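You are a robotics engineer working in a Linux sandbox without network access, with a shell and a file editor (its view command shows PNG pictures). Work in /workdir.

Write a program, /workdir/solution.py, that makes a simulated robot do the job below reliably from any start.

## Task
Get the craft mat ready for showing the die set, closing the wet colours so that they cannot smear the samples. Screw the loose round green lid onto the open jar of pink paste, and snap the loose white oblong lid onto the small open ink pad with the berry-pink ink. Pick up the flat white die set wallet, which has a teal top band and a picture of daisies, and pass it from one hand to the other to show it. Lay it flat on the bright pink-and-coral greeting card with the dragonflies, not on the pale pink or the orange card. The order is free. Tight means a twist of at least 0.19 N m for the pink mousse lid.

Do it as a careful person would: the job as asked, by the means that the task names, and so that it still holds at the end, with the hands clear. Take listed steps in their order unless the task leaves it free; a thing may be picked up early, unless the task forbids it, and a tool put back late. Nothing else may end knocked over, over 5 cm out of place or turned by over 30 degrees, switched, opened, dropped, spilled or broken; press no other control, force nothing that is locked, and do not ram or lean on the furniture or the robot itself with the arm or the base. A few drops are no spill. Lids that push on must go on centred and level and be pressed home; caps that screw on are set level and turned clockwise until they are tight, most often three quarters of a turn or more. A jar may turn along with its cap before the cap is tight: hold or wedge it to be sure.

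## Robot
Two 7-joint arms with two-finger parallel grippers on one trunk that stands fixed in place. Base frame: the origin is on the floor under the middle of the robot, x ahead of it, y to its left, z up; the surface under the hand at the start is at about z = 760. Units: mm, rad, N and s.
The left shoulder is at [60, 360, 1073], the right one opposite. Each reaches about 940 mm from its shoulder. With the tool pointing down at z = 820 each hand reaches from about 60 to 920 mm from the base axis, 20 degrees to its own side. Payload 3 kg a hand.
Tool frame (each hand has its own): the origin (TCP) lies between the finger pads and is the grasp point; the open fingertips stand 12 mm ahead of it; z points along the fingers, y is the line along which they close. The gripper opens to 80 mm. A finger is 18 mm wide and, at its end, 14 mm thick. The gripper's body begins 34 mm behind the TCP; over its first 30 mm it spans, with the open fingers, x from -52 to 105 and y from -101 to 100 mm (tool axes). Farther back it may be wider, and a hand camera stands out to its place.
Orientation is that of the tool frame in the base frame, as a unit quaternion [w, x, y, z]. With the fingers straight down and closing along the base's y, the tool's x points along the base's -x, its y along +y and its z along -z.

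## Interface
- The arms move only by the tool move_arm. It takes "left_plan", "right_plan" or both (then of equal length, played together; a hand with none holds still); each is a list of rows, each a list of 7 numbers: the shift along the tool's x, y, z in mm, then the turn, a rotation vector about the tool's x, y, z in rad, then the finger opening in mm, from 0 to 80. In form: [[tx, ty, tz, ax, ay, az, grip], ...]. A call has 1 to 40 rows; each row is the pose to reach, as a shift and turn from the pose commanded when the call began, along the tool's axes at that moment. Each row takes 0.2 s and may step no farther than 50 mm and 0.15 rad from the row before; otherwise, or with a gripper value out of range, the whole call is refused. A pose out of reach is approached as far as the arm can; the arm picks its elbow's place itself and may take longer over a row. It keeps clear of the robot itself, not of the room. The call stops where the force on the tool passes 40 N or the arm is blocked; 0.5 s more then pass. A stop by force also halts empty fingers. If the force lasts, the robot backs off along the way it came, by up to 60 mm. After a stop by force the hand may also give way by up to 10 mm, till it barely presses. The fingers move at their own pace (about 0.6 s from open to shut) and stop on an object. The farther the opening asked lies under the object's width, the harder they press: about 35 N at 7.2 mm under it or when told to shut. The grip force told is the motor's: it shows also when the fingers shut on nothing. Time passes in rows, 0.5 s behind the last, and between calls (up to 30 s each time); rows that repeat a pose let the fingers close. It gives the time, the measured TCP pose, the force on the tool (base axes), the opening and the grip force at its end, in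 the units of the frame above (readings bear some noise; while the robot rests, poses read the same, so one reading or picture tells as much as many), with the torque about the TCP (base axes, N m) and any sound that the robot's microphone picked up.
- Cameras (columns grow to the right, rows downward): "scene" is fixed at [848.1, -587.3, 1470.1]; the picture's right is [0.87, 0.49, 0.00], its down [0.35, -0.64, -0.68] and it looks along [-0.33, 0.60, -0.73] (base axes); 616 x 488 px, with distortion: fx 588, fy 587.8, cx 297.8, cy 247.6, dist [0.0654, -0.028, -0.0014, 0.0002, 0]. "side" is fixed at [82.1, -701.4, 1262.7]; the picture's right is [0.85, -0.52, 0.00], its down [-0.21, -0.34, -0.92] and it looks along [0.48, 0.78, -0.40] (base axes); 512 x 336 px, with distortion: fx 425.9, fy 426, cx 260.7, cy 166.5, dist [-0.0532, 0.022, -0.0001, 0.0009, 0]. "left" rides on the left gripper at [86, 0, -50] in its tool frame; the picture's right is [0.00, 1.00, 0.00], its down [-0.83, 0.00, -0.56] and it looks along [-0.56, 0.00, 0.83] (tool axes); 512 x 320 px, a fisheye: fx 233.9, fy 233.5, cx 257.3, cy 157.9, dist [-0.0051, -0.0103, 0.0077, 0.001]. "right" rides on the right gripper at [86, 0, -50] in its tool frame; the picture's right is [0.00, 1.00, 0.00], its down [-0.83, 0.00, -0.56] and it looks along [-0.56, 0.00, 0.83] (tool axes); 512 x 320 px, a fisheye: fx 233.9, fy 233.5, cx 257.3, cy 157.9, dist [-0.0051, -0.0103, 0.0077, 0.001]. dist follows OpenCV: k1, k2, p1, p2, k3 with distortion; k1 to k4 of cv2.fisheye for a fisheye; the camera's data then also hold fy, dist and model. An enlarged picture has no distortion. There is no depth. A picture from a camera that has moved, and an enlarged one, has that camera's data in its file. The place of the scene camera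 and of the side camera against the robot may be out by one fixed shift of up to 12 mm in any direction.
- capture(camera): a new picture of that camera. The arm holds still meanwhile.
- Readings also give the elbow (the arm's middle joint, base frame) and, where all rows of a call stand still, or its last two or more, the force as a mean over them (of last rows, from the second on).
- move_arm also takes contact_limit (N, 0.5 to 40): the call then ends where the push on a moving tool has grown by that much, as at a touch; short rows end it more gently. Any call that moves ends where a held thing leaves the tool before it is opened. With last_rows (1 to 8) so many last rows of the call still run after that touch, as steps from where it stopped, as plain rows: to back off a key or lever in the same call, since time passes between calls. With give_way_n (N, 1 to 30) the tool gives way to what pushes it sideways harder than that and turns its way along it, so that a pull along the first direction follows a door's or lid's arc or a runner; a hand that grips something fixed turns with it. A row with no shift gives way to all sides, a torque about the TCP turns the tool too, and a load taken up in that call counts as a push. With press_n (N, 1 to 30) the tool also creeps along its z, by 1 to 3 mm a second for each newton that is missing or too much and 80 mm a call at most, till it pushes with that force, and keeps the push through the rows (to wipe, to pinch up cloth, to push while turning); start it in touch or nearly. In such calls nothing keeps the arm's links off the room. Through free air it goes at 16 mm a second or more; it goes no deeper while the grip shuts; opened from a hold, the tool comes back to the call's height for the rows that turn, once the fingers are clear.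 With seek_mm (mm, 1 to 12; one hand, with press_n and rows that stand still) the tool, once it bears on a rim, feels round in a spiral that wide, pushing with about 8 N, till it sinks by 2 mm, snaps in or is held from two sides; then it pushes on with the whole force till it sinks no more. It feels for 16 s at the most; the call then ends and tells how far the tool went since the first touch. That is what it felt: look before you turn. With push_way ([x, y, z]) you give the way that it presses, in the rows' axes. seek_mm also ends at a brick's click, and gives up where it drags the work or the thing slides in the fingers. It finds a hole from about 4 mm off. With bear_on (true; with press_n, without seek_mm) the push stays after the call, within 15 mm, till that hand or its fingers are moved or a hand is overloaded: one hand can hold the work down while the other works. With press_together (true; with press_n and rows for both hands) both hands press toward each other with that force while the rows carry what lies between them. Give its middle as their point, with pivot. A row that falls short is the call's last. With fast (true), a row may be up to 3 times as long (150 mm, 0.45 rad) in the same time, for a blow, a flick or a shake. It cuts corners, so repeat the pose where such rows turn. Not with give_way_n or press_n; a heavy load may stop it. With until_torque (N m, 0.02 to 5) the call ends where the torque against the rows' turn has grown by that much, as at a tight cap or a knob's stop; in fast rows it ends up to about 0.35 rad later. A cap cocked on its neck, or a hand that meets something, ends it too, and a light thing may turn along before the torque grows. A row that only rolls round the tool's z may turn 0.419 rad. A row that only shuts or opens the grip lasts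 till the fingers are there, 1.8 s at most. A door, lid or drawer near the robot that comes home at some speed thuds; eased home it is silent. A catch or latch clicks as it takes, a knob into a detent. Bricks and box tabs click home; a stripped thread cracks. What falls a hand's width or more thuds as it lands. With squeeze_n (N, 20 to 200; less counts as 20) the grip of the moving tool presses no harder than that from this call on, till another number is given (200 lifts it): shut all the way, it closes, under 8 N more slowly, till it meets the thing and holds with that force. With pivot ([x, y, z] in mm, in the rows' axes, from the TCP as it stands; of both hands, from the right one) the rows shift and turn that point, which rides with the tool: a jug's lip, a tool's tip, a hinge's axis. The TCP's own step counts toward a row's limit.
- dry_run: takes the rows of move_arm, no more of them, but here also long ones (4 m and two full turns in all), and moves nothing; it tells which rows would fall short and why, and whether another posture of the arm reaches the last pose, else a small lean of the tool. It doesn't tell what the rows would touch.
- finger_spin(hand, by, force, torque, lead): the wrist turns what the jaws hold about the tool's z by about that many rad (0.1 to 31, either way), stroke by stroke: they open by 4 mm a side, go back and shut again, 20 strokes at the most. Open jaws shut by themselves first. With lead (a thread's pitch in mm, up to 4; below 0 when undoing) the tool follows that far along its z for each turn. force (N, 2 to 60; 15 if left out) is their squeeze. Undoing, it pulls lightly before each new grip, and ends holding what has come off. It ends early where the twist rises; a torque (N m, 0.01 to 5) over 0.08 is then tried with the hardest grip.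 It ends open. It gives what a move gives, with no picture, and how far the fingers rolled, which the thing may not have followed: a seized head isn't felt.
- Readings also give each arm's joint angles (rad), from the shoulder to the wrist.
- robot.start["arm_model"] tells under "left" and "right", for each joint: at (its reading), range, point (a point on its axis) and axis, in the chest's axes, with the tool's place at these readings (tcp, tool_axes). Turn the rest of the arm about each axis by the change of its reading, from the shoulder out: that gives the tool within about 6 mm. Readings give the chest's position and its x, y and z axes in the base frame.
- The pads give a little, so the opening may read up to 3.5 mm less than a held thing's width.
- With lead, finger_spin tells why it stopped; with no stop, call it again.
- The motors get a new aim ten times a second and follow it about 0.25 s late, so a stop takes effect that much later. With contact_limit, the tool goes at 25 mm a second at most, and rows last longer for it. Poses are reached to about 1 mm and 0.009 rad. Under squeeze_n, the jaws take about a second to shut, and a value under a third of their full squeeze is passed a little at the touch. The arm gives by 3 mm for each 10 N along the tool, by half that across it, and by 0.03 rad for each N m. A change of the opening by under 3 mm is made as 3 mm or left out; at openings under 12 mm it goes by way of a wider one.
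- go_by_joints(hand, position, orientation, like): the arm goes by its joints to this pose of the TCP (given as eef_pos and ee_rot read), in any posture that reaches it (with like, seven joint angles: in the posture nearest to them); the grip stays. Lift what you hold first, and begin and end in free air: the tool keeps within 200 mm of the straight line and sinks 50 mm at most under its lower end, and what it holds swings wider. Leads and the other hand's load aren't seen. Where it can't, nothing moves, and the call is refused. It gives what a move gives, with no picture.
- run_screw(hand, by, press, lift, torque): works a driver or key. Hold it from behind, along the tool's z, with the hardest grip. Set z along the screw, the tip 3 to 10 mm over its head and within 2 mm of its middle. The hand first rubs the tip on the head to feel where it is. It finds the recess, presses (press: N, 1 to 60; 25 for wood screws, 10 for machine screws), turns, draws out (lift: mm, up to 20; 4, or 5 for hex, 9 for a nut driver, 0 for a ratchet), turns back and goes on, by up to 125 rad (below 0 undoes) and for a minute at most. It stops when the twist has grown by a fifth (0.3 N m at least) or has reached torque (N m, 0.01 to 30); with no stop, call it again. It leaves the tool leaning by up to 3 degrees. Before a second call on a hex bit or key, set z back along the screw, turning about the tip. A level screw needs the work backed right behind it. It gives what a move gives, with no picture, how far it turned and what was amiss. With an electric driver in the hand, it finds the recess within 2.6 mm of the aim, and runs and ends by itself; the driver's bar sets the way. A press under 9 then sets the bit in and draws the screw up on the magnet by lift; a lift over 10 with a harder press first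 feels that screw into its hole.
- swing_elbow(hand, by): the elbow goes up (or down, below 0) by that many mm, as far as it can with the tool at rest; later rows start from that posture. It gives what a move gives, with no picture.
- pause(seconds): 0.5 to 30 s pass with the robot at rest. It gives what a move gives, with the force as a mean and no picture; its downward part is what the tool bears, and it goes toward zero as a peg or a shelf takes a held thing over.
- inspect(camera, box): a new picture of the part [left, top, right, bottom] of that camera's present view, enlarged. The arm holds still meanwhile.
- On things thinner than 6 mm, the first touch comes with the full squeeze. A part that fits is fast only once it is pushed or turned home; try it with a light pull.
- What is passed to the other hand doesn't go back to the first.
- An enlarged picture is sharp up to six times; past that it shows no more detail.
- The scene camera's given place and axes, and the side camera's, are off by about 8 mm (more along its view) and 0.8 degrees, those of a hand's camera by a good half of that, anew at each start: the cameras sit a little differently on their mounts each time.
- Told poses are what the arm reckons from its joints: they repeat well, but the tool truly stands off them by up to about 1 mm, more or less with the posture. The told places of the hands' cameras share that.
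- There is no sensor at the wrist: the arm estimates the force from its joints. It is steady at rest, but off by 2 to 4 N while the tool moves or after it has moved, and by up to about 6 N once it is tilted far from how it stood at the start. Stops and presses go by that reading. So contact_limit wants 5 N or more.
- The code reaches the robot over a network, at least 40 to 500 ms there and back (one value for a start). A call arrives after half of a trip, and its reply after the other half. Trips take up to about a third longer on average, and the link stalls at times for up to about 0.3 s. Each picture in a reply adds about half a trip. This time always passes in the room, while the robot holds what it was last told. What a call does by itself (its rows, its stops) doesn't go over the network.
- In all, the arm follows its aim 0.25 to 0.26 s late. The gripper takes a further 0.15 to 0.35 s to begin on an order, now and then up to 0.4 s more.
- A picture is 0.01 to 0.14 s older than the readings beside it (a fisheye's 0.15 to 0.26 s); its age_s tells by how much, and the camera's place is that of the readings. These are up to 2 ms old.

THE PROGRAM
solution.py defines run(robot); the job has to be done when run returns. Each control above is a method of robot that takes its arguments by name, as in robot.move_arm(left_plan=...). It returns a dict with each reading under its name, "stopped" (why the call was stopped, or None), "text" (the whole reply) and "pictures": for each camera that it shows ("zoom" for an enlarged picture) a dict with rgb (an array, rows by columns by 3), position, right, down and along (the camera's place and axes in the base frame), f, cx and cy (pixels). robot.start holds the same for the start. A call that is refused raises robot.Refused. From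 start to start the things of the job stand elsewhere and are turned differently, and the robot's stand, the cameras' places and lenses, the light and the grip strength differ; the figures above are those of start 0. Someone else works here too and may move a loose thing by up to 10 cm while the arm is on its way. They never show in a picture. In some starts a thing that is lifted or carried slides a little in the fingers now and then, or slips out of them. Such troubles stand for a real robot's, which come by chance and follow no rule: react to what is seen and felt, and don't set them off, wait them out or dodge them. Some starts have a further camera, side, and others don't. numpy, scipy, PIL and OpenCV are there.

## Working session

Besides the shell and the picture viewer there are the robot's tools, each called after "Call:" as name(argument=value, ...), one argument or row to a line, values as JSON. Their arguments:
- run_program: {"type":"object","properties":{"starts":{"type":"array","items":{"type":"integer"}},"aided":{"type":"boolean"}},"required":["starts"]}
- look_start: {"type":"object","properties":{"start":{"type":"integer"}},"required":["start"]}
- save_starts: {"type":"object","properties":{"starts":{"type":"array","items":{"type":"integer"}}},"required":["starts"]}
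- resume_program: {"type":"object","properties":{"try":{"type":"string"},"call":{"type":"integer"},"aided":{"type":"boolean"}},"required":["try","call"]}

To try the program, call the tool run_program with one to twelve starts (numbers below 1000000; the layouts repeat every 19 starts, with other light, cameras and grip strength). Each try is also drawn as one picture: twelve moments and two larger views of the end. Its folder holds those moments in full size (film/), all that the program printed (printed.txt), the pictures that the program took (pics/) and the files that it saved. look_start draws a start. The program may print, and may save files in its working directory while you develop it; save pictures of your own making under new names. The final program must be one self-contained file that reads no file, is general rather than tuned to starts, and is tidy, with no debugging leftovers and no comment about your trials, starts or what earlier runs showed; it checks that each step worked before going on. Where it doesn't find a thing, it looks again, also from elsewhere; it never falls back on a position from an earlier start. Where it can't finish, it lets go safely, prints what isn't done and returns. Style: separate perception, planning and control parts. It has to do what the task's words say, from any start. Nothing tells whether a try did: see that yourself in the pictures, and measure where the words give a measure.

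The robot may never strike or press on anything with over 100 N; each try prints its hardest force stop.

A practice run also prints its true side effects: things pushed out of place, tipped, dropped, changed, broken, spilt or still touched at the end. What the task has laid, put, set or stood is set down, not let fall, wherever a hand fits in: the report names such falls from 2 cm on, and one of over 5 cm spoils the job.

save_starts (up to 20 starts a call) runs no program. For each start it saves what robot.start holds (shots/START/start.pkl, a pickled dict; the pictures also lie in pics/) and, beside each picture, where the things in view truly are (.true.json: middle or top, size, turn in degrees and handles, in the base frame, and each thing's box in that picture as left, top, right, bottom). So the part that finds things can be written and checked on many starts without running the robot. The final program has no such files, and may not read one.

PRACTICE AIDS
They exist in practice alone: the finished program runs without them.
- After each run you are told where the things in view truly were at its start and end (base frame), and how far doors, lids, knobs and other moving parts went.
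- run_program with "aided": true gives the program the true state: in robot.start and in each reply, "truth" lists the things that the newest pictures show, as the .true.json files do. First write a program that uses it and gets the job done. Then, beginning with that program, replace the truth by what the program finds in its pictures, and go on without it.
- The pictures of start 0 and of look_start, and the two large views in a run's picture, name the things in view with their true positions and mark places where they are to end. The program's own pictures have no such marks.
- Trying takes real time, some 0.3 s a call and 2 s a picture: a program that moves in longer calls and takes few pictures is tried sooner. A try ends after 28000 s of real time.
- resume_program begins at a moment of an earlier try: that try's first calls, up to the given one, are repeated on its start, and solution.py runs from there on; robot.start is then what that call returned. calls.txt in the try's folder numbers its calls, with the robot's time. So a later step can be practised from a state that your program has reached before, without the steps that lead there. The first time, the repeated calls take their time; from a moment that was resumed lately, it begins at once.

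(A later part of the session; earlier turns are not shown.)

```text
truly, at the start (base frame, mm): pink mousse jar middle [853.0, -82.0, 784.0], turned -99.0 degrees; pink dye ink pad middle [589.0, -107.0, 773.0], turned -66.0 degrees; die set wallet middle [412.0, 180.0, 848.0], turned -90.0 degrees; dragonfly greeting card middle [696.0, 149.0, 769.0], turned -85.0 degrees; yellow blending tool middle [560.0, -255.0, 796.0], turned -90.0 degrees; flower folder flap middle [689.0, 304.0, 774.0], turned to -0.0 degrees (shut 0.0, open 178.0); flower embossing folder middle [689.0, 304.0, 772.0], turned -68.0 degrees; leaf folder flap middle [657.0, 339.0, 769.0], turned to -0.0 degrees (shut 0.0, open 178.0); leaf embossing folder middle [657.0, 339.0, 767.0], turned -59.0 degrees; flower folder sleeve middle [719.0, 316.0, 773.0], turned -68.0 degrees; leaf folder sleeve middle [684.0, 355.0, 768.0], turned -59.0 degrees; pink blending tool middle [630.0, -255.0, 796.0], turned -90.0 degrees; wooden stamp middle [535.0, -355.0, 772.0], turned -82.0 degrees; dragonfly greeting card front middle [696.0, 149.0, 771.0], turned to -0.0 degrees (shut 0.0, open 178.0); die wallet cover middle [412.0, 180.0, 850.0], turned to -0.0 degrees (shut 0.0, open 178.0); wooden stamp middle [600.0, -340.0, 772.0], turned -96.0 degrees
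truly, at the end (base frame, mm): pink mousse jar middle [876.0, 14.0, 784.0], turned 171.0 degrees; pink dye ink pad middle [591.0, -105.0, 773.0], turned -66.0 degrees; die set wallet middle [412.0, 180.0, 848.0], turned -90.0 degrees; dragonfly greeting card middle [687.0, 162.0, 769.0], turned -92.0 degrees; pink mousse lid middle [847.0, -127.0, 773.0], turned -68.0 degrees; blue card offcut middle [945.0, -135.0, 760.0], turned -16.0 degrees; mosaic die middle [935.0, 25.0, 760.0], turned -86.0 degrees; red pigment ink pad middle [720.0, -116.0, 791.0], turned -114.0 degrees; red pigment pad lid middle [720.0, -116.0, 797.0], turned -114.0 degrees; green pigment pad lid middle [718.0, -113.0, 779.0], turned -112.0 degrees; green pigment ink pad middle [718.0, -113.0, 773.0], turned -112.0 degrees; yellow pigment ink pad middle [719.0, -118.0, 809.0], turned -119.0 degrees; yellow pigment pad lid middle [719.0, -118.0, 815.0], turned -119.0 degrees; glue stick middle [915.0, -245.0, 808.0], turned -90.0 degrees; butterfly die middle [1011.0, 25.0, 760.0], turned -86.0 degrees; pale pink greeting card front middle [720.0, 67.0, 771.0], turned to -0.0 degrees (shut 0.0, open 178.0)
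truly, parts that move: flower folder flap turns from 0 (shut) to 178 (open) degrees: -0 at the start, -0 to -0 on the way, -0 at the end; leaf folder flap turns from 0 (shut) to 178 (open) degrees: -0 at the start, -0 to -0 on the way, -0 at the end; dragonfly greeting card front turns from 0 (shut) to 178 (open) degrees: -0 at the start, -0 to -0 on the way, -0 at the end; die wallet cover turns from 0 (shut) to 178 (open) degrees: -0 at the start, -0 to -0 on the way, -0 at the end; peach card blank front turns from 0 (shut) to 178 (open) degrees: 2.4 at the start, 2.4 to 2.4 on the way, 2.4 at the end; orange card flap turns from 0 (shut) to 178 (open) degrees: -0 at the start, -0 to -0 on the way, -0 at the end; pale pink greeting card front turns from 0 (shut) to 178 (open) degrees: -0 at the start, -0 to -0 on the way, -0 at the end
0, -78.0, 804.0], 165.0, 17, [787.0, 822.0], None)]
stroke2 0.30 right t 65.9 p [858.6 -80.7 819.4] dp [ 5.6 -2.2  2.9] dR [-10.28 -23.94  15.78] F [9.2, -5.5, 26.6] T [-0.38, 0.3, 0.74] w 26.1 29.8 q [0.298, 1.187, 0.122, 0.948, -0.583, 0.693, -2.178] stop None 
   TRUE [('pink mousse jar', [848.0, -62.0, 784.0], -176.0, 0, [766.0, 802.0], None), ('pink mousse lid', [851.0, -95.0, 794.0], 107.0, 43, [762.0, 826.0], None)]
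stroke3 0.11 right t 78.4 p [858.9 -84.2 808. ] dp [ 5.9 -5.7 -8.5] dR [ -4.14 -18.84   0.55] F [2.5, -10.9, 27.5] T [-0.13, 0.26, 0.15] w 3.0 30.1 q [0.3, 1.21, 0.113, 0.932, -0.569, 0.689, -2.171] stop None 
   TRUE [('pink mousse jar', [811.0, -27.0, 784.0], -156.0, 0, [766.0, 802.0], None), ('pink mousse lid', [846.0, -76.0, 800.0], -13.0, 89, [759.0, 842.0], None)]
stroke4 0.12 right t 91.2 p [856.  -77.4 816.6] dp [3.  1.1 0.1] dR [ 15.25 -27.74   0.89] F [-1.3, -3.4, 29.5] T [0.43, 0.09, 0.23] w 0.0 22.1 q [0.302, 1.18, 0.115, 0.97, -0.564, 0.667, -2.159] stop None 
   TRUE [('pink mousse jar', [858.0, -36.0, 784.0], 172.0, 0, [766.0, 802.0], None), ('pink mousse lid', [860.0, -114.0, 773.0], -53.0, 180, [766.0, 779.0], None)]
stroke5 0.04 right t 103.2 p [854.4 -73.8 789.5] dp [  1.4   4.7 -27. ] dR [  4.85 -21.99   4.69] F [0.5, 5.4, 24.1] T [-0.08, 0.31, 0.16] w 0.0 23.6 q [0.318, 1.246, 0.099, 0.913, -0.56, 0.665, -2.159] stop None 
   TRUE [('pink mousse jar', [862.0, -24.0, 784.0], 173.0, 0, [766.0, 802.0], None), ('pink mousse lid', [849.0, -103.0, 795.0], -65.0, 132, [758.0, 831.0], None)]
STOP stopped in row 2 (right hand): the force on the tool passed its limit at 40 N (the readings are from after the stop); the commanded pose is now the measured one
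Traceback (most recent call last):
  File "solution.py", line 170, in run
    r=b.path(h,poses,press_n=press,push_way=pw); Tz.append(r['right_wrist_torque'][2])
  File "solution.py", line 40, in path
    r=s.call('move_arm',**{h+'_plan':rows},**k)
  File "solution.py", line 24, in call
    r=getattr(s.r,name)(**k)
Refused: row 1 steps farther than a row can; nothing moved

start 9: the program ran to its end; ended at 164 s after 114 calls; force stops 0; side effects: none; picture: runs/006_start9/film.png
truly, at the start (base frame, mm): pink mousse jar middle [836.0, -92.0, 784.0], turned 30.0 degrees; pink dye ink pad middle [589.0, -107.0, 773.0], turned -66.0 degrees; die set wallet middle [412.0, 180.0, 848.0], turned -90.0 degrees; dragonfly greeting card middle [696.0, 149.0, 769.0], turned -85.0 degrees; yellow blending tool middle [560.0, -255.0, 796.0], turned -90.0 degrees; die wallet cover middle [412.0, 180.0, 850.0], turned to -0.0 degrees (shut 0.0, open 178.0); pink blending tool middle [630.0, -255.0, 796.0], turned -90.0 degrees; wooden stamp middle [535.0, -355.0, 772.0], turned -82.0 degrees; wooden stamp middle [600.0, -340.0, 772.0], turned -96.0 degrees; white blending tool middle [700.0, -252.0, 796.0], turned -90.0 degrees; coral dye pad lid middle [606.0, -144.0, 778.0], turned -66.0 degrees; wooden card rack middle [440.0, 180.0, 803.0], turned -90.0 degrees; coral dye ink pad middle [606.0, -144.0, 773.0], turned -66.0 degrees; punch lever middle [749.0, -340.0, 807.0], turned to -0.0 degrees (shut 0.0, open 15.0); yellow pigment pad lid middle [719.0, -118.0, 815.0], turned -119.0 degrees; pink dye pad lid middle [450.0, -120.0, 766.0], turned -90.0 degrees
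truly, at the end (base frame, mm): pink mousse jar middle [838.0, -91.0, 784.0], turned -92.0 degrees; pink dye ink pad middle [589.0, -107.0, 773.0], turned -66.0 degrees; die set wallet middle [412.0, 180.0, 848.0], turned -90.0 degrees; dragonfly greeting card middle [696.0, 149.0, 769.0], turned -85.0 degrees; yellow pigment pad lid middle [719.0, -118.0, 815.0], turned -119.0 degrees; pink mousse lid middle [838.0, -91.0, 799.0], turned 137.0 degrees; yellow pigment ink pad middle [719.0, -118.0, 809.0], turned -119.0 degrees; red pigment pad lid middle [720.0, -116.0, 797.0], turned -114.0 degrees; red pigment ink pad middle [720.0, -116.0, 791.0], turned -114.0 degrees; green pigment pad lid middle [718.0, -113.0, 779.0], turned -112.0 degrees; green pigment ink pad middle [718.0, -113.0, 773.0], turned -112.0 degrees; pale pink greeting card front middle [746.0, 44.0, 771.0], turned to -0.0 degrees (shut 0.0, open 178.0); pale pink greeting card middle [746.0, 44.0, 770.0], turned -104.0 degrees; orange greeting card middle [677.0, 12.0, 767.0], turned -111.0 degrees; white blending tool middle [700.0, -252.0, 796.0], turned -90.0 degrees; coral dye pad lid middle [607.0, -144.0, 778.0], turned -66.0 degrees
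truly, parts that move: die wallet cover turns from 0 (shut) to 178 (open) degrees: -0 at the start, -0 to -0 on the way, -0 at the end; punch lever turns from 0 (shut) to 15 (open) degrees: -0 at the start, -0 to -0 on the way, -0 at the end; peach card blank front turns from 0 (shut) to 178 (open) degrees: 2.4 at the start, 2.4 to 2.4 on the way, 2.4 at the end; orange card flap turns from 0 (shut) to 178 (open) degrees: -0 at the start, -0 to -0 on the way, -0 at the end; dragonfly greeting card front turns from 0 (shut) to 178 (open) degrees: -0 at the start, -0 to -0 on the way, -0 at the end; pale pink greeting card front turns from 0 (shut) to 178 (open) degrees: -0 at the start, -0 to -0 on the way, -0 at the end
.37] F [0.4, 0.3, 28.3] T [-0.05, 0.06, 0.16] w 65.9 39.0 q [0.286, 1.08, 0.112, 1.152, -0.609, 0.611, -2.114] stop None 
   TRUE [('pink mousse jar', [838.0, -89.0, 784.0], 22.0, 0, [766.0, 802.0], None), ('pink mousse lid', [838.0, -89.0, 801.0], 105.0, 0, [794.0, 808.0], None)]
stroke3 0.07 right t 88.5 p [835.4 -85.9 814.1] dp [ 2.9  6.1 -3.9] dR [  6.58 -13.91  10.96] F [3.6, 4.0, 28.8] T [0.02, 0.05, 0.15] w 65.9 38.3 q [0.288, 1.082, 0.11, 1.152, -0.6, 0.602, -2.119] stop None 
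   TRUE [('pink mousse jar', [837.0, -87.0, 784.0], 20.0, 0, [766.0, 802.0], None), ('pink mousse lid', [837.0, -87.0, 801.0], 48.0, 0, [794.0, 808.0], None)]
stroke4 0.07 right t 102.5 p [835.2 -85.1 818.3] dp [2.7 6.9 0.3] dR [  1.2  -13.2    7.73] F [2.8, 6.9, 28.5] T [-0.26, 0.19, 0.13] w 65.3 35.4 q [0.293, 1.073, 0.105, 1.154, -0.597, 0.611, -2.119] stop None 
   TRUE [('pink mousse jar', [837.0, -87.0, 784.0], 17.0, 0, [766.0, 802.0], None), ('pink mousse lid', [837.0, -87.0, 800.0], -7.0, 0, [793.0, 807.0], None)]
stroke5 0.09 right t 116.7 p [834.6 -87.2 818.4] dp [2.1 4.8 0.4] dR [ 7.57 -9.66  9.16] F [0.1, 3.1, 29.1] T [0.11, 0.02, 0.14] w 65.0 38.9 q [0.288, 1.068, 0.108, 1.164, -0.588, 0.606, -2.129] stop None 
   TRUE [('pink mousse jar', [832.0, -87.0, 784.0], 18.0, 0, [766.0, 802.0], None), ('pink mousse lid', [832.0, -87.0, 800.0], -60.0, 0, [793.0, 807.0], None)]
stroke6 0.18 right t 130.6 p [834.7 -88.8 818.1] dp [2.2 3.2 0.1] dR [ -2.28 -14.71  13.17] F [1.1, 0.1, 29.1] T [0.03, 0.2, 0.27] w 65.0 39.0 q [0.293, 1.068, 0.096, 1.166, -0.59, 0.602, -2.128] stop None 
   TRUE [('pink mousse jar', [835.0, -89.0, 784.0], 12.0, 0, [766.0, 802.0], None), ('pink mousse lid', [835.0, -89.0, 799.0], -114.0, 0, [793.0, 806.0], None)]
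stroke7 0.24 right t 144.2 p [835.8 -89.8 817.9] dp [ 3.3  2.2 -0.1] dR [  0.51 -15.08   9.72] F [0.1, -2.7, 32.5] T [-0.1, 0.08, 0.46] w 65.0 38.5 q [0.295, 1.068, 0.094, 1.164, -0.583, 0.6, -2.131] stop None 
   TRUE [('pink mousse jar', [837.0, -91.0, 784.0], -38.0, 0, [766.0, 802.0], None), ('pink mousse lid', [837.0, -91.0, 799.0], -168.0, 0, [793.0, 806.0], None)]
stroke8 0.25 right t 158.4 p [835.3 -90.  813.5] dp [ 2.8  2.  -4.5] dR [  1.85 -13.29  13.97] F [0.3, -2.0, 27.9] T [-0.04, 0.13, 0.39] w 65.9 39.0 q [0.295, 1.075, 0.091, 1.164, -0.581, 0.593, -2.135] stop None 
   TRUE [('pink mousse jar', [838.0, -91.0, 784.0], -92.0, 0, [766.0, 802.0], None), ('pink mousse lid', [838.0, -91.0, 799.0], 138.0, 0, [793.0, 806.0], None)]

start 10: the program ran to its end; ended at 161 s after 114 calls; force stops 0; side effects: none; picture: runs/006_start10/film.png
truly, at the start (base frame, mm): pink mousse jar middle [787.0, -90.0, 784.0], turned 29.0 degrees; pink dye ink pad middle [539.0, -107.0, 773.0], turned -66.0 degrees; die set wallet middle [362.0, 180.0, 848.0], turned -90.0 degrees; dragonfly greeting card middle [646.0, 149.0, 769.0], turned -85.0 degrees; yellow blending tool middle [510.0, -255.0, 796.0], turned -90.0 degrees; pink blending tool middle [580.0, -255.0, 796.0], turned -90.0 degrees; wooden stamp middle [485.0, -355.0, 772.0], turned -82.0 degrees; coral dye pad lid middle [556.0, -144.0, 778.0], turned -66.0 degrees; wooden stamp middle [550.0, -340.0, 772.0], turned -96.0 degrees; die wallet cover middle [362.0, 180.0, 850.0], turned to -0.0 degrees (shut 0.0, open 178.0); coral dye ink pad middle [556.0, -144.0, 773.0], turned -66.0 degrees; white blending tool middle [650.0, -252.0, 796.0], turned -90.0 degrees; flower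 folder flap middle [639.0, 304.0, 774.0], turned to -0.0 degrees (shut 0.0, open 178.0); flower embossing folder middle [639.0, 304.0, 772.0], turned -68.0 degrees; leaf folder flap middle [607.0, 339.0, 769.0], turned to -0.0 degrees (shut 0.0, open 178.0); leaf embossing folder middle [607.0, 339.0, 767.0], turned -59.0 degrees
truly, at the end (base frame, mm): pink mousse jar middle [794.0, -94.0, 784.0], turned -40.0 degrees; pink dye ink pad middle [539.0, -107.0, 773.0], turned -66.0 degrees; die set wallet middle [362.0, 180.0, 848.0], turned -90.0 degrees; dragonfly greeting card middle [646.0, 149.0, 769.0], turned -85.0 degrees; yellow pigment pad lid middle [669.0, -118.0, 815.0], turned -119.0 degrees; pink mousse lid middle [794.0, -94.0, 800.0], turned 147.0 degrees; yellow pigment ink pad middle [669.0, -118.0, 809.0], turned -119.0 degrees; red pigment pad lid middle [670.0, -116.0, 797.0], turned -114.0 degrees; red pigment ink pad middle [670.0, -116.0, 791.0], turned -114.0 degrees; green pigment pad lid middle [668.0, -113.0, 779.0], turned -112.0 degrees; green pigment ink pad middle [668.0, -113.0, 773.0], turned -112.0 degrees; pale pink greeting card front middle [696.0, 44.0, 771.0], turned to -0.0 degrees (shut 0.0, open 178.0); pale pink greeting card middle [696.0, 44.0, 770.0], turned -104.0 degrees; orange greeting card middle [627.0, 12.0, 767.0], turned -111.0 degrees; white blending tool middle [650.0, -252.0, 796.0], turned -90.0 degrees; blue card offcut middle [895.0, -135.0, 760.0], turned -16.0 degrees
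truly, parts that move: die wallet cover turns from 0 (shut) to 178 (open) degrees: -0 at the start, -0 to -0 on the way, -0 at the end; flower folder flap turns from 0 (shut) to 178 (open) degrees: -0 at the start, -0 to -0 on the way, -0 at the end; leaf folder flap turns from 0 (shut) to 178 (open) degrees: -0 at the start, -0 to -0 on the way, -0 at the end; peach card blank front turns from 0 (shut) to 178 (open) degrees: 2.4 at the start, 2.4 to 2.4 on the way, 2.4 at the end; orange card flap turns from 0 (shut) to 178 (open) degrees: -0 at the start, -0 to -0 on the way, -0 at the end; dragonfly greeting card front turns from 0 (shut) to 178 (open) degrees: -0 at the start, -0 to -0 on the way, -0 at the end; pale pink greeting card front turns from 0 (shut) to 178 (open) degrees: -0 at the start, -0 to -0 on the way, -0 at the end
 [-0.39, 0.34, 0.03] w 66.7 28.7 q [0.391, 0.941, -0.03, 1.412, -0.539, 0.473, -2.058] stop None 
   TRUE [('pink mousse jar', [796.0, -87.0, 784.0], -6.0, 0, [766.0, 802.0], None), ('pink mousse lid', [796.0, -88.0, 802.0], 108.0, 0, [795.0, 809.0], None)]
stroke3 0.11 right t 88.8 p [795.3 -87.6 813.7] dp [ 3.3  2.4 -3.5] dR [ -3.89 -16.91   0.5 ] F [5.9, -0.2, 30.5] T [-0.48, 0.57, 0.09] w 66.7 28.0 q [0.387, 0.944, -0.024, 1.405, -0.546, 0.483, -2.056] stop None 
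   TRUE [('pink mousse jar', [794.0, -88.0, 784.0], -8.0, 0, [766.0, 802.0], None), ('pink mousse lid', [794.0, -88.0, 801.0], 52.0, 0, [794.0, 808.0], None)]
stroke4 0.08 right t 102.0 p [796.6 -91.8 813.9] dp [ 4.6 -1.8 -3.3] dR [  2.95 -19.77  -3.97] F [8.0, -7.1, 29.7] T [-0.27, 0.37, 0.1] w 66.7 29.0 q [0.379, 0.941, -0.021, 1.41, -0.55, 0.473, -2.053] stop None 
   TRUE [('pink mousse jar', [791.0, -91.0, 784.0], -10.0, 0, [766.0, 802.0], None), ('pink mousse lid', [791.0, -91.0, 801.0], -4.0, 0, [794.0, 808.0], None)]
stroke5 0.06 right t 115.3 p [796.7 -92.4 812.1] dp [ 4.7 -2.4 -5.1] dR [  8.5  -22.46  -2.62] F [4.1, -9.0, 30.0] T [0.34, 0.23, 0.04] w 67.5 28.9 q [0.37, 0.942, -0.014, 1.415, -0.557, 0.463, -2.049] stop None 
   TRUE [('pink mousse jar', [794.0, -92.0, 784.0], -12.0, 0, [766.0, 802.0], None), ('pink mousse lid', [794.0, -92.0, 800.0], -57.0, 0, [793.0, 807.0], None)]
stroke6 0.04 right t 128.9 p [795.5 -90.2 809.4] dp [ 3.5 -0.2 -7.8] dR [  1.23 -19.55   3.78] F [2.5, -4.7, 29.3] T [-0.21, 0.25, 0.11] w 66.3 29.0 q [0.374, 0.949, -0.012, 1.408, -0.567, 0.469, -2.044] stop None 
   TRUE [('pink mousse jar', [798.0, -91.0, 784.0], -14.0, 0, [766.0, 802.0], None), ('pink mousse lid', [798.0, -91.0, 800.0], -105.0, 0, [793.0, 807.0], None)]
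stroke7 0.09 right t 142.4 p [795.1 -87.1 812.1] dp [ 3.1  2.9 -5.1] dR [  2.66 -23.67   4.32] F [2.3, 0.0, 30.9] T [-0.19, 0.25, 0.04] w 66.3 28.9 q [0.375, 0.944, -0.01, 1.41, -0.572, 0.469, -2.04] stop None 
   TRUE [('pink mousse jar', [798.0, -88.0, 784.0], -18.0, 0, [766.0, 802.0], None), ('pink mousse lid', [798.0, -88.0, 800.0], -163.0, 0, [793.0, 806.0], None)]
stroke8 0.12 right t 156.3 p [795.4 -88.8 816.8] dp [ 3.4  1.2 -0.4] dR [ -2.93 -22.94  11.2 ] F [5.3, -0.8, 30.1] T [-0.49, 0.4, 0.1] w 65.9 28.7 q [0.37, 0.934, -0.005, 1.415, -0.578, 0.476, -2.046] stop None 
   TRUE [('pink mousse jar', [796.0, -90.0, 784.0], -41.0, 0, [766.0, 802.0], None), ('pink mousse lid', [796.0, -90.0, 799.0], 146.0, 0, [792.0, 806.0], None)]

start 11: the program ran to its end; ended at 182 s after 114 calls; force stops 0; side effects: none; picture: runs/006_start11/film.png
truly, at the start (base frame, mm): pink mousse jar middle [822.0, -119.0, 784.0], turned 173.0 degrees; pink dye ink pad middle [589.0, -57.0, 773.0], turned -66.0 degrees; die set wallet middle [413.0, 230.0, 848.0], turned -90.0 degrees; dragonfly greeting card middle [697.0, 199.0, 769.0], turned -85.0 degrees; die wallet cover middle [413.0, 230.0, 850.0], turned to -0.0 degrees (shut 0.0, open 178.0); wooden card rack middle [440.0, 230.0, 803.0], turned -90.0 degrees; yellow blending tool middle [560.0, -205.0, 796.0], turned -90.0 degrees; pink blending tool middle [630.0, -205.0, 796.0], turned -90.0 degrees; pink mousse lid middle [450.0, 50.0, 767.0], turned -90.0 degrees; white blending tool middle [700.0, -202.0, 796.0], turned -90.0 degrees; coral dye pad lid middle [606.0, -94.0, 778.0], turned -66.0 degrees; yellow pigment pad lid middle [719.0, -68.0, 815.0], turned -119.0 degrees;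 coral dye ink pad middle [606.0, -94.0, 773.0], turned -66.0 degrees; yellow pigment ink pad middle [719.0, -68.0, 809.0], turned -119.0 degrees; wooden stamp middle [600.0, -290.0, 772.0], turned -96.0 degrees; orange card flap middle [635.0, 75.0, 768.0], turned to -0.0 degrees (shut 0.0, open 178.0)
truly, at the end (base frame, mm): pink mousse jar middle [833.0, -120.0, 784.0], turned 33.0 degrees; pink dye ink pad middle [592.0, -54.0, 773.0], turned -65.0 degrees; die set wallet middle [413.0, 230.0, 848.0], turned -90.0 degrees; dragonfly greeting card middle [697.0, 199.0, 769.0], turned -85.0 degrees; yellow pigment pad lid middle [719.0, -68.0, 815.0], turned -119.0 degrees; pink mousse lid middle [833.0, -120.0, 800.0], turned 140.0 degrees; yellow pigment ink pad middle [719.0, -68.0, 809.0], turned -119.0 degrees; red pigment pad lid middle [720.0, -66.0, 797.0], turned -114.0 degrees; red pigment ink pad middle [720.0, -66.0, 791.0], turned -114.0 degrees; green pigment pad lid middle [718.0, -63.0, 779.0], turned -112.0 degrees; green pigment ink pad middle [718.0, -63.0, 773.0], turned -112.0 degrees; white blending tool middle [700.0, -202.0, 796.0], turned -90.0 degrees; glue stick middle [915.0, -195.0, 808.0], turned -90.0 degrees; punch lever middle [749.0, -290.0, 807.0], turned to -0.0 degrees (shut 0.0, open 15.0); pink blending tool middle [630.0, -205.0, 796.0], turned -90.0 degrees; coral dye pad lid middle [606.0, -94.0, 778.0], turned -66.0 degrees
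truly, parts that move: die wallet cover turns from 0 (shut) to 178 (open) degrees: -0 at the start, -0 to -0 on the way, -0 at the end; orange card flap turns from 0 (shut) to 178 (open) degrees: -0 at the start, -0 to -0 on the way, -0 at the end; punch lever turns from 0 (shut) to 15 (open) degrees: -0 at the start, -0 to -0 on the way, -0 at the end; dragonfly greeting card front turns from 0 (shut) to 178 (open) degrees: -0 at the start, -0 to -0 on the way, -0 at the end
 [0.265, 1.007, 0.079, 1.297, -0.625, 0.522, -2.086] stop None 
   TRUE [('pink mousse jar', [828.0, -115.0, 784.0], 158.0, 0, [766.0, 802.0], None), ('pink mousse lid', [828.0, -115.0, 801.0], 108.0, 0, [794.0, 808.0], None)]
stroke3 -0.18 right t 100.3 p [ 824.7 -115.2  804.5] dp [  2.7   3.8 -10.9] dR [ 10.01 -22.66  -0.26] F [-0.3, 5.2, 26.4] T [-0.57, 0.3, -0.21] w 66.4 28.7 q [0.265, 1.021, 0.075, 1.292, -0.618, 0.506, -2.087] stop None 
   TRUE [('pink mousse jar', [828.0, -116.0, 784.0], 154.0, 0, [766.0, 802.0], None), ('pink mousse lid', [828.0, -116.0, 801.0], 47.0, 0, [794.0, 807.0], None)]
stroke4 -0.18 right t 116.0 p [ 824.6 -113.5  813.6] dp [ 2.6  5.5 -1.8] dR [ 19.13 -28.25   1.75] F [1.1, 5.4, 29.7] T [0.14, 0.06, -0.27] w 66.4 29.0 q [0.264, 1.002, 0.08, 1.307, -0.616, 0.501, -2.089] stop None 
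   TRUE [('pink mousse jar', [827.0, -114.0, 784.0], 151.0, 0, [766.0, 802.0], None), ('pink mousse lid', [827.0, -113.0, 800.0], -10.0, 0, [793.0, 807.0], None)]
stroke5 -0.21 right t 131.0 p [ 824.  -111.8  813.3] dp [ 2.   7.2 -2.1] dR [ 23.3  -26.38   2.8 ] F [0.4, 8.1, 27.7] T [0.02, 0.04, -0.21] w 66.8 28.8 q [0.264, 1.002, 0.08, 1.309, -0.611, 0.497, -2.091] stop None 
   TRUE [('pink mousse jar', [828.0, -112.0, 784.0], 148.0, 0, [766.0, 802.0], None), ('pink mousse lid', [828.0, -112.0, 800.0], -65.0, 0, [793.0, 807.0], None)]
stroke6 -0.09 right t 146.1 p [ 824.3 -115.   814.7] dp [ 2.3  4.  -0.7] dR [ 16.89 -23.58   5.33] F [0.8, 4.5, 29.8] T [-0.14, 0.11, -0.12] w 65.2 28.8 q [0.26, 0.997, 0.08, 1.312, -0.609, 0.503, -2.098] stop None 
   TRUE [('pink mousse jar', [832.0, -117.0, 784.0], 135.0, 0, [766.0, 802.0], None), ('pink mousse lid', [832.0, -117.0, 799.0], -113.0, 0, [793.0, 806.0], None)]
stroke7 -0.04 right t 161.2 p [ 824.9 -116.5  809.9] dp [ 2.9  2.5 -5.5] dR [ 11.91 -24.89   8.4 ] F [1.2, 3.1, 29.1] T [-0.51, 0.16, -0.03] w 66.0 29.4 q [0.265, 1.009, 0.072, 1.304, -0.609, 0.499, -2.101] stop None 
   TRUE [('pink mousse jar', [832.0, -118.0, 784.0], 88.0, 0, [766.0, 802.0], None), ('pink mousse lid', [832.0, -118.0, 799.0], -165.0, 0, [793.0, 806.0], None)]
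stroke8 -0.10 right t 176.1 p [ 825.5 -117.6  814.7] dp [ 3.5  1.4 -0.7] dR [ -7.88 -22.28   6.04] F [4.9, 0.0, 30.3] T [-0.71, 0.2, 0.0] w 65.6 29.3 q [0.274, 1.0, 0.065, 1.3, -0.614, 0.522, -2.1] stop None 
   TRUE [('pink mousse jar', [833.0, -119.0, 784.0], 32.0, 0, [766.0, 802.0], None), ('pink mousse lid', [833.0, -119.0, 799.0], 139.0, 0, [792.0, 806.0], None)]
```

```bash
cd /workdir; ls . dev runs; cat dev/lib1.py dev/kin0.py
```

```text
.:
dev
pics
runs
shots
solution.py
start0
tools_list.py

dev:
e1.py
e2.py
e3.py
e4.py
e5.py
kin0.py
lib0.py
lib1.py
mont.py
t1.py
t2.py

runs:
002_start0
003_start0
004_start0
005_start0
006_start0
006_start1
006_start10
006_start11
006_start2
006_start3
006_start4
006_start5
006_start6
006_start7
006_start8
006_start9
import pickle, time
import numpy as np, cv2
from scipy.spatial.transform import Rotation as Rot
np.set_printoptions(precision=2, suppress=True, linewidth=200)
def unit(v):
    v=np.asarray(v,float); return v/np.linalg.norm(v)
def rotv(v): return Rot.from_rotvec(v).as_matrix()
def rz(a): return rotv([0,0,a])
def ry(a): return rotv([0,a,0])
def rx(a): return rotv([a,0,0])
def logr(R): return Rot.from_matrix(R).as_rotvec()
def q2R(q): return Rot.from_quat([q[1],q[2],q[3],q[0]]).as_matrix()
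def R2q(R):
    x,y,z,w=Rot.from_matrix(R).as_quat(); return [float(w),float(x),float(y),float(z)]
DOWN=np.diag([-1.,1,-1])
D=np.radians
class Bot:
    def __init__(s,robot):
        s.r=robot; s.last=robot.start; s.n=0
        s.cmd={h:s.pose(h) for h in ('left','right')}
        s.g={h:(80.0 if robot.start[h+'_grip_width']>78 else None) for h in ('left','right')}
    def pose(s,h): return np.array(s.last[h+'_eef_pos'],float), q2R(s.last[h+'_ee_rot'])
    def call(s,name,**k):
        r=getattr(s.r,name)(**k)
        if 'left_eef_pos' in r: s.last=r
        return r
    def rep(s,h,tag=''):
        l=s.last; p,R=s.pose(h)
        print(tag,h,'t',l['time'],'p',p,'dp',p-s.cmd[h][0],'dR',logr(R@s.cmd[h][1].T)*1000,'F',l[h+'_force'],'T',l[h+'_wrist_torque'],'w',l[h+'_grip_width'],l[h+'_finger_force'],'q',l[h+'_joint angles'],'stop',l.get('stopped'),l.get('sound',''))
    def extra(s):
        print('   ', [x for x in s.last['text'].split('\n') if not x.startswith(('left_','right_','time','chest'))])
    def path(s,h,poses,grip=None,**k):
        p0,R0=s.cmd[h]
        if grip is not None and np.isscalar(grip): s.g[h]=grip; grip=None
        rows=[]
        for i,(p,R) in enumerate(poses):
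            g=s.g[h] if grip is None else grip[i]
            rows.append([float(x) for x in (*(R0.T@(p-p0)),*logr(R0.T@R),g)])
        if grip is not None: s.g[h]=grip[-1]
        r=s.call('move_arm',**{h+'_plan':rows},**k)
        s.cmd[h]=(np.array(poses[-1][0],float),poses[-1][1])
        if r['stopped']:
            print('STOP',r['stopped'][:200]); s.cmd[h]=s.pose(h)
        return r
    def joints(s,h,p,R,like=None):
        k={} if like is None else dict(like=[float(x) for x in like])
        r=s.call('go_by_joints',hand=h,position=[float(x) for x in p],orientation=R2q(R),**k)
        s.cmd[h]=(np.array(p,float),R)
        if r['stopped']: print('STOP',r['stopped'])
        return r
    def tr(s,*keys,cam='scene'):
        r=s.r.capture(camera=cam); print('   TRUE',[(t['name'],t['centre'],t.get('yaw'),t.get('tilt'),t.get('foot_top_z'),t.get('now')) for t in r['truth'] if any(k in t['name'] for k in keys)])
        return r['pictures'][cam]
    def go(s,h,p=None,R=None,grip=None,step=40,astep=0.12,hold=0,**k):
        while True:
            p0,R0=s.cmd[h]
            p1=p0 if p is None else np.array(p,float); R1=R0 if R is None else R
            w=logr(R0.T@R1)
            n=int(max(1,np.ceil(np.linalg.norm(p1-p0)/step),np.ceil(np.linalg.norm(w)/astep)))
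            P=[(p0+(p1-p0)*i/n,R0@rotv(w*i/n)) for i in range(1,n+1)]+[(p1,R1)]*hold
            r=s.path(h,P[:40],grip,**k)
            if len(P)<=40 or r['stopped']: return r
    def grip(s,h,g,n=1,**k):
        s.g[h]=g
        return s.call('move_arm',**{h+'_plan':[[0,0,0,0,0,0,g]]*n},**k)
    def snap(s,cam,name):
        r=s.r.capture(camera=cam); pic=r['pictures'][cam]
        s.save(pic,name,r); return pic
    def save(s,pic,name,r=None):
        pickle.dump(dict(pic=pic,state={k:v for k,v in s.last.items() if k!='pictures'},truth=(r or {}).get('truth')),open(f'{name}.pkl','wb'))
    def zoom(s,cam,pic,X,half,name):
        u,v=project(pic,np.array([X],float))[0]
        H,W=pic['rgb'].shape[:2]
        box=[int(max(0,u-half)),int(max(0,v-half)),int(min(W,u+half)),int(min(H,v+half))]
        r=s.r.inspect(camera=cam,box=box); z=r['pictures']['zoom']; s.save(z,name,r)
        print('zoom',box,{k:(v.shape if k=='rgb' else v) for k,v in z.items()})
        return z
def project(c,X):
    d=np.asarray(X,float)-c['position']
    x,y,z=d@c['right'],d@c['down'],d@c['along']
    k=c.get('dist'); fy=c.get('fy',c['f'])
    if c.get('model')=='fisheye':
        r=np.hypot(x,y)+1e-9; t=np.arctan2(r,z); t2=t*t
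        s=t*(1+t2*(k[0]+t2*(k[1]+t2*(k[2]+t2*k[3]))))/r
        a,b=x*s,y*s
    else:
        a,b=x/z,y/z
        if k is not None:
            r2=a*a+b*b; m=1+r2*(k[0]+r2*(k[1]+r2*k[4]))
            a,b=a*m+2*k[2]*a*b+k[3]*(r2+2*a*a), b*m+k[2]*(r2+2*b*b)+2*k[3]*a*b
    return np.stack([c['f']*a+c['cx'],fy*b+c['cy']],-1)
def truth(r):
    t=r.get('truth') or []
    if isinstance(t,dict): t=t.get('things',t)
    return {x['name']:x for x in t}
class Arm:
    def __init__(s,start,h):
        m=start['arm_model'][h]; c=np.array(start['chest position']); A=np.array(start['chest axes']).T
        s.at=np.array(m['at']); s.lo,s.hi=np.array(m['range']).T
        s.pt=np.array(m['point'])@A.T+c; s.ax=np.array(m['axis'])@A.T; s.ax/=np.linalg.norm(s.ax,axis=1)[:,None]
        s.p0=A@np.array(m['tcp'])+c; s.R0=Rot.from_matrix(A@np.array(m['tool_axes']).T).as_matrix()
    def fk(s,q):
        R=np.eye(3);t=np.zeros(3);P=[];A=[]
        Rs=Rot.from_rotvec(s.ax*(q-s.at)[:,None]).as_matrix()
        for i in range(7):
            P.append(R@s.pt[i]+t);A.append(R@s.ax[i])
            t=t+R@(s.pt[i]-Rs[i]@s.pt[i]);R=R@Rs[i]
        return R@s.p0+t,R@s.R0,np.array(P),np.array(A)
    def ik(s,p,R,q,margin=0.05,it=80,pull=0.0):
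        q=np.array(q,float)
        for _ in range(it):
            pp,RR,P,A=s.fk(q)
            e=np.r_[(p-pp)/300,logr(R@RR.T)]
            if np.abs(e).max()<1e-4: return q
            J=np.vstack([np.cross(A,pp-P).T/300,A.T])
            free=np.ones(7,bool)
            for _ in range(3):
                Jf=J*free
                dq=Jf.T@np.linalg.solve(Jf@Jf.T+1e-3*np.eye(6),e)
                bad=((q<=s.lo+margin+1e-6)&(dq<0))|((q>=s.hi-margin-1e-6)&(dq>0))
                if not bad.any(): break
                free&=~bad
            dq*=min(1,0.4/np.abs(dq).max())
            q=np.clip(q+dq,s.lo+margin,s.hi-margin)
        return None
    def sols(s,p,R,n=30):
        rng=np.random.default_rng(0); out=[]
        for i in range(n):
            q=s.ik(np.array(p,float),R,s.lo+(s.hi-s.lo)*rng.uniform(.15,.85,7))
            if q is not None: out.append(q)
        return out
def frame(z,y):
    z=unit(z); y=unit(np.array(y,float)-np.dot(y,z)*z); return np.column_stack([np.cross(y,z),y,z])
```

```bash
cd /workdir; cat dev/e5.py; cat dev/e4.py; cat dev/mont.py
```

```text
import os
def lean(A,f):
    e=np.array([np.cos(A),np.sin(A),0]);up=np.array([0,0,1.]);z=e*np.sin(f)-up*np.cos(f);x=e*np.cos(f)+up*np.sin(f)
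    return np.column_stack([x,np.cross(z,x),z])
def run(robot):
    b=Bot(robot); h='right'; k=int(os.getcwd().split('start')[-1])
    T=truth(robot.start); pad=np.array(T['pink dye ink pad']['centre']); off=pad-[539,-157,773]; jar=np.array(T['pink mousse jar']['centre'])
    def get(name,dflt):
        for cam in (h,'scene'):
            t=truth(robot.capture(camera=cam))
            if name in t: return np.array(t[name]['centre']),t[name]['yaw']
        print('not seen',name); return np.array(dflt),-90
    b.go('left',off+[450,400,1050],DOWN)
    ds,dl,dy=[(1.5,0,0),(-1.5,0,0),(2.5,0,0),(-2.5,0,0),(0,1.5,0),(0,2.5,0),(0,4,0),(4,0,0),(0,0,2),(0,0,4),(0,0,7),(2,2,2)][k%12]
    jo=[(0,0),(1.5,0),(-1.5,0),(0,1.5),(2.5,0),(-2.5,0),(0,2.5),(3.5,0),(0,3.5),(-3.5,0),(5,0),(0,0)][k%12]
    print('OFFS',ds,dl,dy,'jar',jo)
    Ra=lean(D(-90),0)
    b.go(h,off+[400,-170,900],Ra); c,yaw=get('pink dye pad lid',off+[400,-170,766]); print('padlid',c-off,yaw); Ra=lean(D(yaw),0)
    b.go(h,[*c[:2],790],Ra); b.go(h,[*c[:2],774.5],step=10); b.grip(h,0); b.go(h,[*c[:2],860]); b.rep(h,'lifted')
    Rb=lean(D(-66+dy),0); P=pad+Rb[:,0]*(-ds)+Rb[:,1]*dl
    b.go(h,[*P[:2],860],Rb); b.go(h,[*P[:2],803]); b.go(h,[*P[:2],780],step=2,contact_limit=6); b.rep(h,'touch')
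    b.grip(h,0,n=10,press_n=25); b.rep(h,'press'); b.extra(); b.grip(h,80); b.go(h,[*P[:2],900]); b.cmd[h]=(b.pose(h)[0],Rb)
    b.tr('pink dye',cam=h)
    f=D(25)
    b.go(h,off+[400,-80,920],lean(D(-40),f)); c,yaw=get('pink mousse lid',off+[400,-50,767]); print('lid',c-off)
    R=lean(D(45),f); b.go(h,[*c[:2],900],R); b.rep(h); b.go(h,[*c[:2],795]); b.go(h,[*c[:2],776.5],step=8); b.rep(h); b.grip(h,0); b.go(h,[*c[:2],900]); b.rep(h,'lifted')
    A0=D(40); A1=D(-15)
    home=np.array([*(jar[:2]+jo),0.])
    b.go(h,home+[0,0,880],lean(A0,f)); b.tr('mousse'); b.go(h,home+[0,0,828]); b.rep(h); b.go(h,home+[0,0,800],step=2,contact_limit=6); b.rep(h,'touch'); b.tr('mousse',cam=h)
    z=b.pose(h)[0][2]
    for s in range(9):
        press=10 if s==0 else 30
        p0=b.cmd[h][0]; Tz=[]
        for j in range(4):
            R0=b.cmd[h][1]; pw=[float(x) for x in R0.T@[0,0,-1]]
            poses=[(p0+(np.r_[home[:2],p0[2]]-p0)*t,lean(A0+(A1-A0)*t,f)) for t in ((2*j+1)/8,(2*j+2)/8)]
            r=b.path(h,poses,press_n=press,push_way=pw); Tz.append(r['right_wrist_torque'][2])
        b.rep(h,f'stroke{s} {np.mean(Tz):.2f}'); b.tr('mousse',cam=h)
        c=b.pose(h)[0]
        b.grip(h,80); b.go(h,b.cmd[h][0]+[0,0,30]); b.cmd[h]=(np.r_[b.cmd[h][0][:2],b.pose(h)[0][2]],b.cmd[h][1])
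        if s==8: break
        b.go(h,[*c[:2],z+10],lean(A0,f)); b.go(h,[*c[:2],z-1.5]); b.grip(h,0)
    b.go(h,home+[-50,0,920])
def run(robot):
    b=Bot(robot); h='right'
    def view(name,X,half=110):
        for cam in ('scene','side'):
            pic=b.tr('wallet',cam=cam) if cam=='scene' else robot.capture(camera=cam)['pictures'][cam]
            b.zoom(cam,pic,X,half*pic['f']/550,f'{name}_{cam}')
    b.go('left',[520,400,1050],DOWN)
    th=np.arcsin(22/135)
    R=frame([0,np.cos(th),-np.sin(th)],[0,0,1])
    b.go(h,[330,-60,980],R); b.rep(h)
    b.go(h,[292,10,871],R); b.rep(h)
    b.snap(h,'a')
    b.go(h,[292,70,871],R,step=5,contact_limit=8); b.rep(h)
    view('b',[330,60,850])
    b.path(h,[b.cmd[h]]*8,grip=list(np.linspace(70,0,8))); b.rep(h,'closed')
    b.grip(h,0); b.rep(h,'closed')
    view('c',[330,60,850])
    b.go(h,[292,70,950],R,step=20); b.rep(h)
    R2=frame([0,1,0],[0,0,1])
    b.go(h,[430,-30,960],R2,step=25); b.rep(h)
    view('d',[500,30,960])
    b.go('left',[500,200,1150],DOWN); b.rep('left'); b.snap('left','e')
    L=frame([0,-1,0],[0,0,-1])
    b.go('left',[500,200,960],L); b.rep('left'); b.snap('left','f')
    b.go('left',[500,95,960],L,step=10); b.rep('left')
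    b.grip('left',0); b.rep('left','closed'); b.rep(h)
    view('g',[500,30,960])
    b.grip(h,80); b.go(h,[430,-130,960]); b.rep(h); b.rep('left')
    view('h',[500,30,960])
    b.go(h,[450,-250,1050],DOWN); b.rep(h)
    h='left'
    W=150;d=10;zs=773.5
    yaw=D(5); u=np.array([np.sin(yaw),-np.cos(yaw),0]); up=np.array([0,0,1.])
    F=np.array([646,99,zs])+u*W/2
    def Rt(t): return frame(u*np.cos(t)-up*np.sin(t),-up*np.cos(t)-u*np.sin(t))
    a0=D(37)
    P=F+(W-d)*(-u*np.cos(a0)+up*np.sin(a0))
    b.go(h,P+[0,0,60],Rt(a0),step=25); b.rep(h)
    b.go(h,P+[0,0,1],Rt(a0),step=10); b.rep(h)
    view('i',[646,130,820])
    b.path(h,[b.cmd[h]]*8,grip=list(np.linspace(10,80,8))); b.rep(h,'open')
    b.grip(h,80)
    view('j',[646,130,820])
    a1=a0-np.arcsin(40/W)
    N=lambda a:F+W*(-u*np.cos(a)+up*np.sin(a))
    c=Rt(a0).T@(N(a1)-P); print('contact',c)
    t2=D(60); a2=np.arcsin((10+(12-c[2])*np.sin(t2))/W)
    poses=[]
    for s in np.linspace(0,1,13)[1:]:
        R=Rt(a0+(t2-a0)*s); poses.append((N(a1+(a2-a1)*s)-R@c,R))
    b.path(h,poses); b.rep(h,'low')
    view('k',[646,130,820])
    p,R=b.cmd[h]
    b.go(h,p-u*10,step=2); b.tr('wallet')
    b.go(h,p-u*30,step=3); b.rep(h,'out')
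    view('l',[646,130,820])
    b.go(h,p-u*60+up*150)
    view('m',[646,130,820])
import sys,pickle,cv2,numpy as np
def load(f):
    if f.endswith('.pkl'): return pickle.load(open(f,'rb'))['pic']['rgb'][...,::-1]
    return cv2.imread(f)
def mont(ims,cols,w,out):
    ims=[cv2.resize(i,(w,int(i.shape[0]*w/i.shape[1])),interpolation=cv2.INTER_CUBIC) for i in ims]
    rows=[]
    for k in range(0,len(ims),cols):
        r=ims[k:k+cols]; h=max(i.shape[0] for i in r)
        r=[np.pad(i,((0,h-i.shape[0]),(0,0),(0,0))) for i in r]
        while len(r)<cols: r.append(r[0]*0)
        rows.append(np.hstack(r))
    cv2.imwrite(out,np.vstack(rows))
if __name__=='__main__':
    mont([load(f) for f in sys.argv[3:]],int(sys.argv[1]),int(sys.argv[2]),'/workdir/pics/v.png')
```

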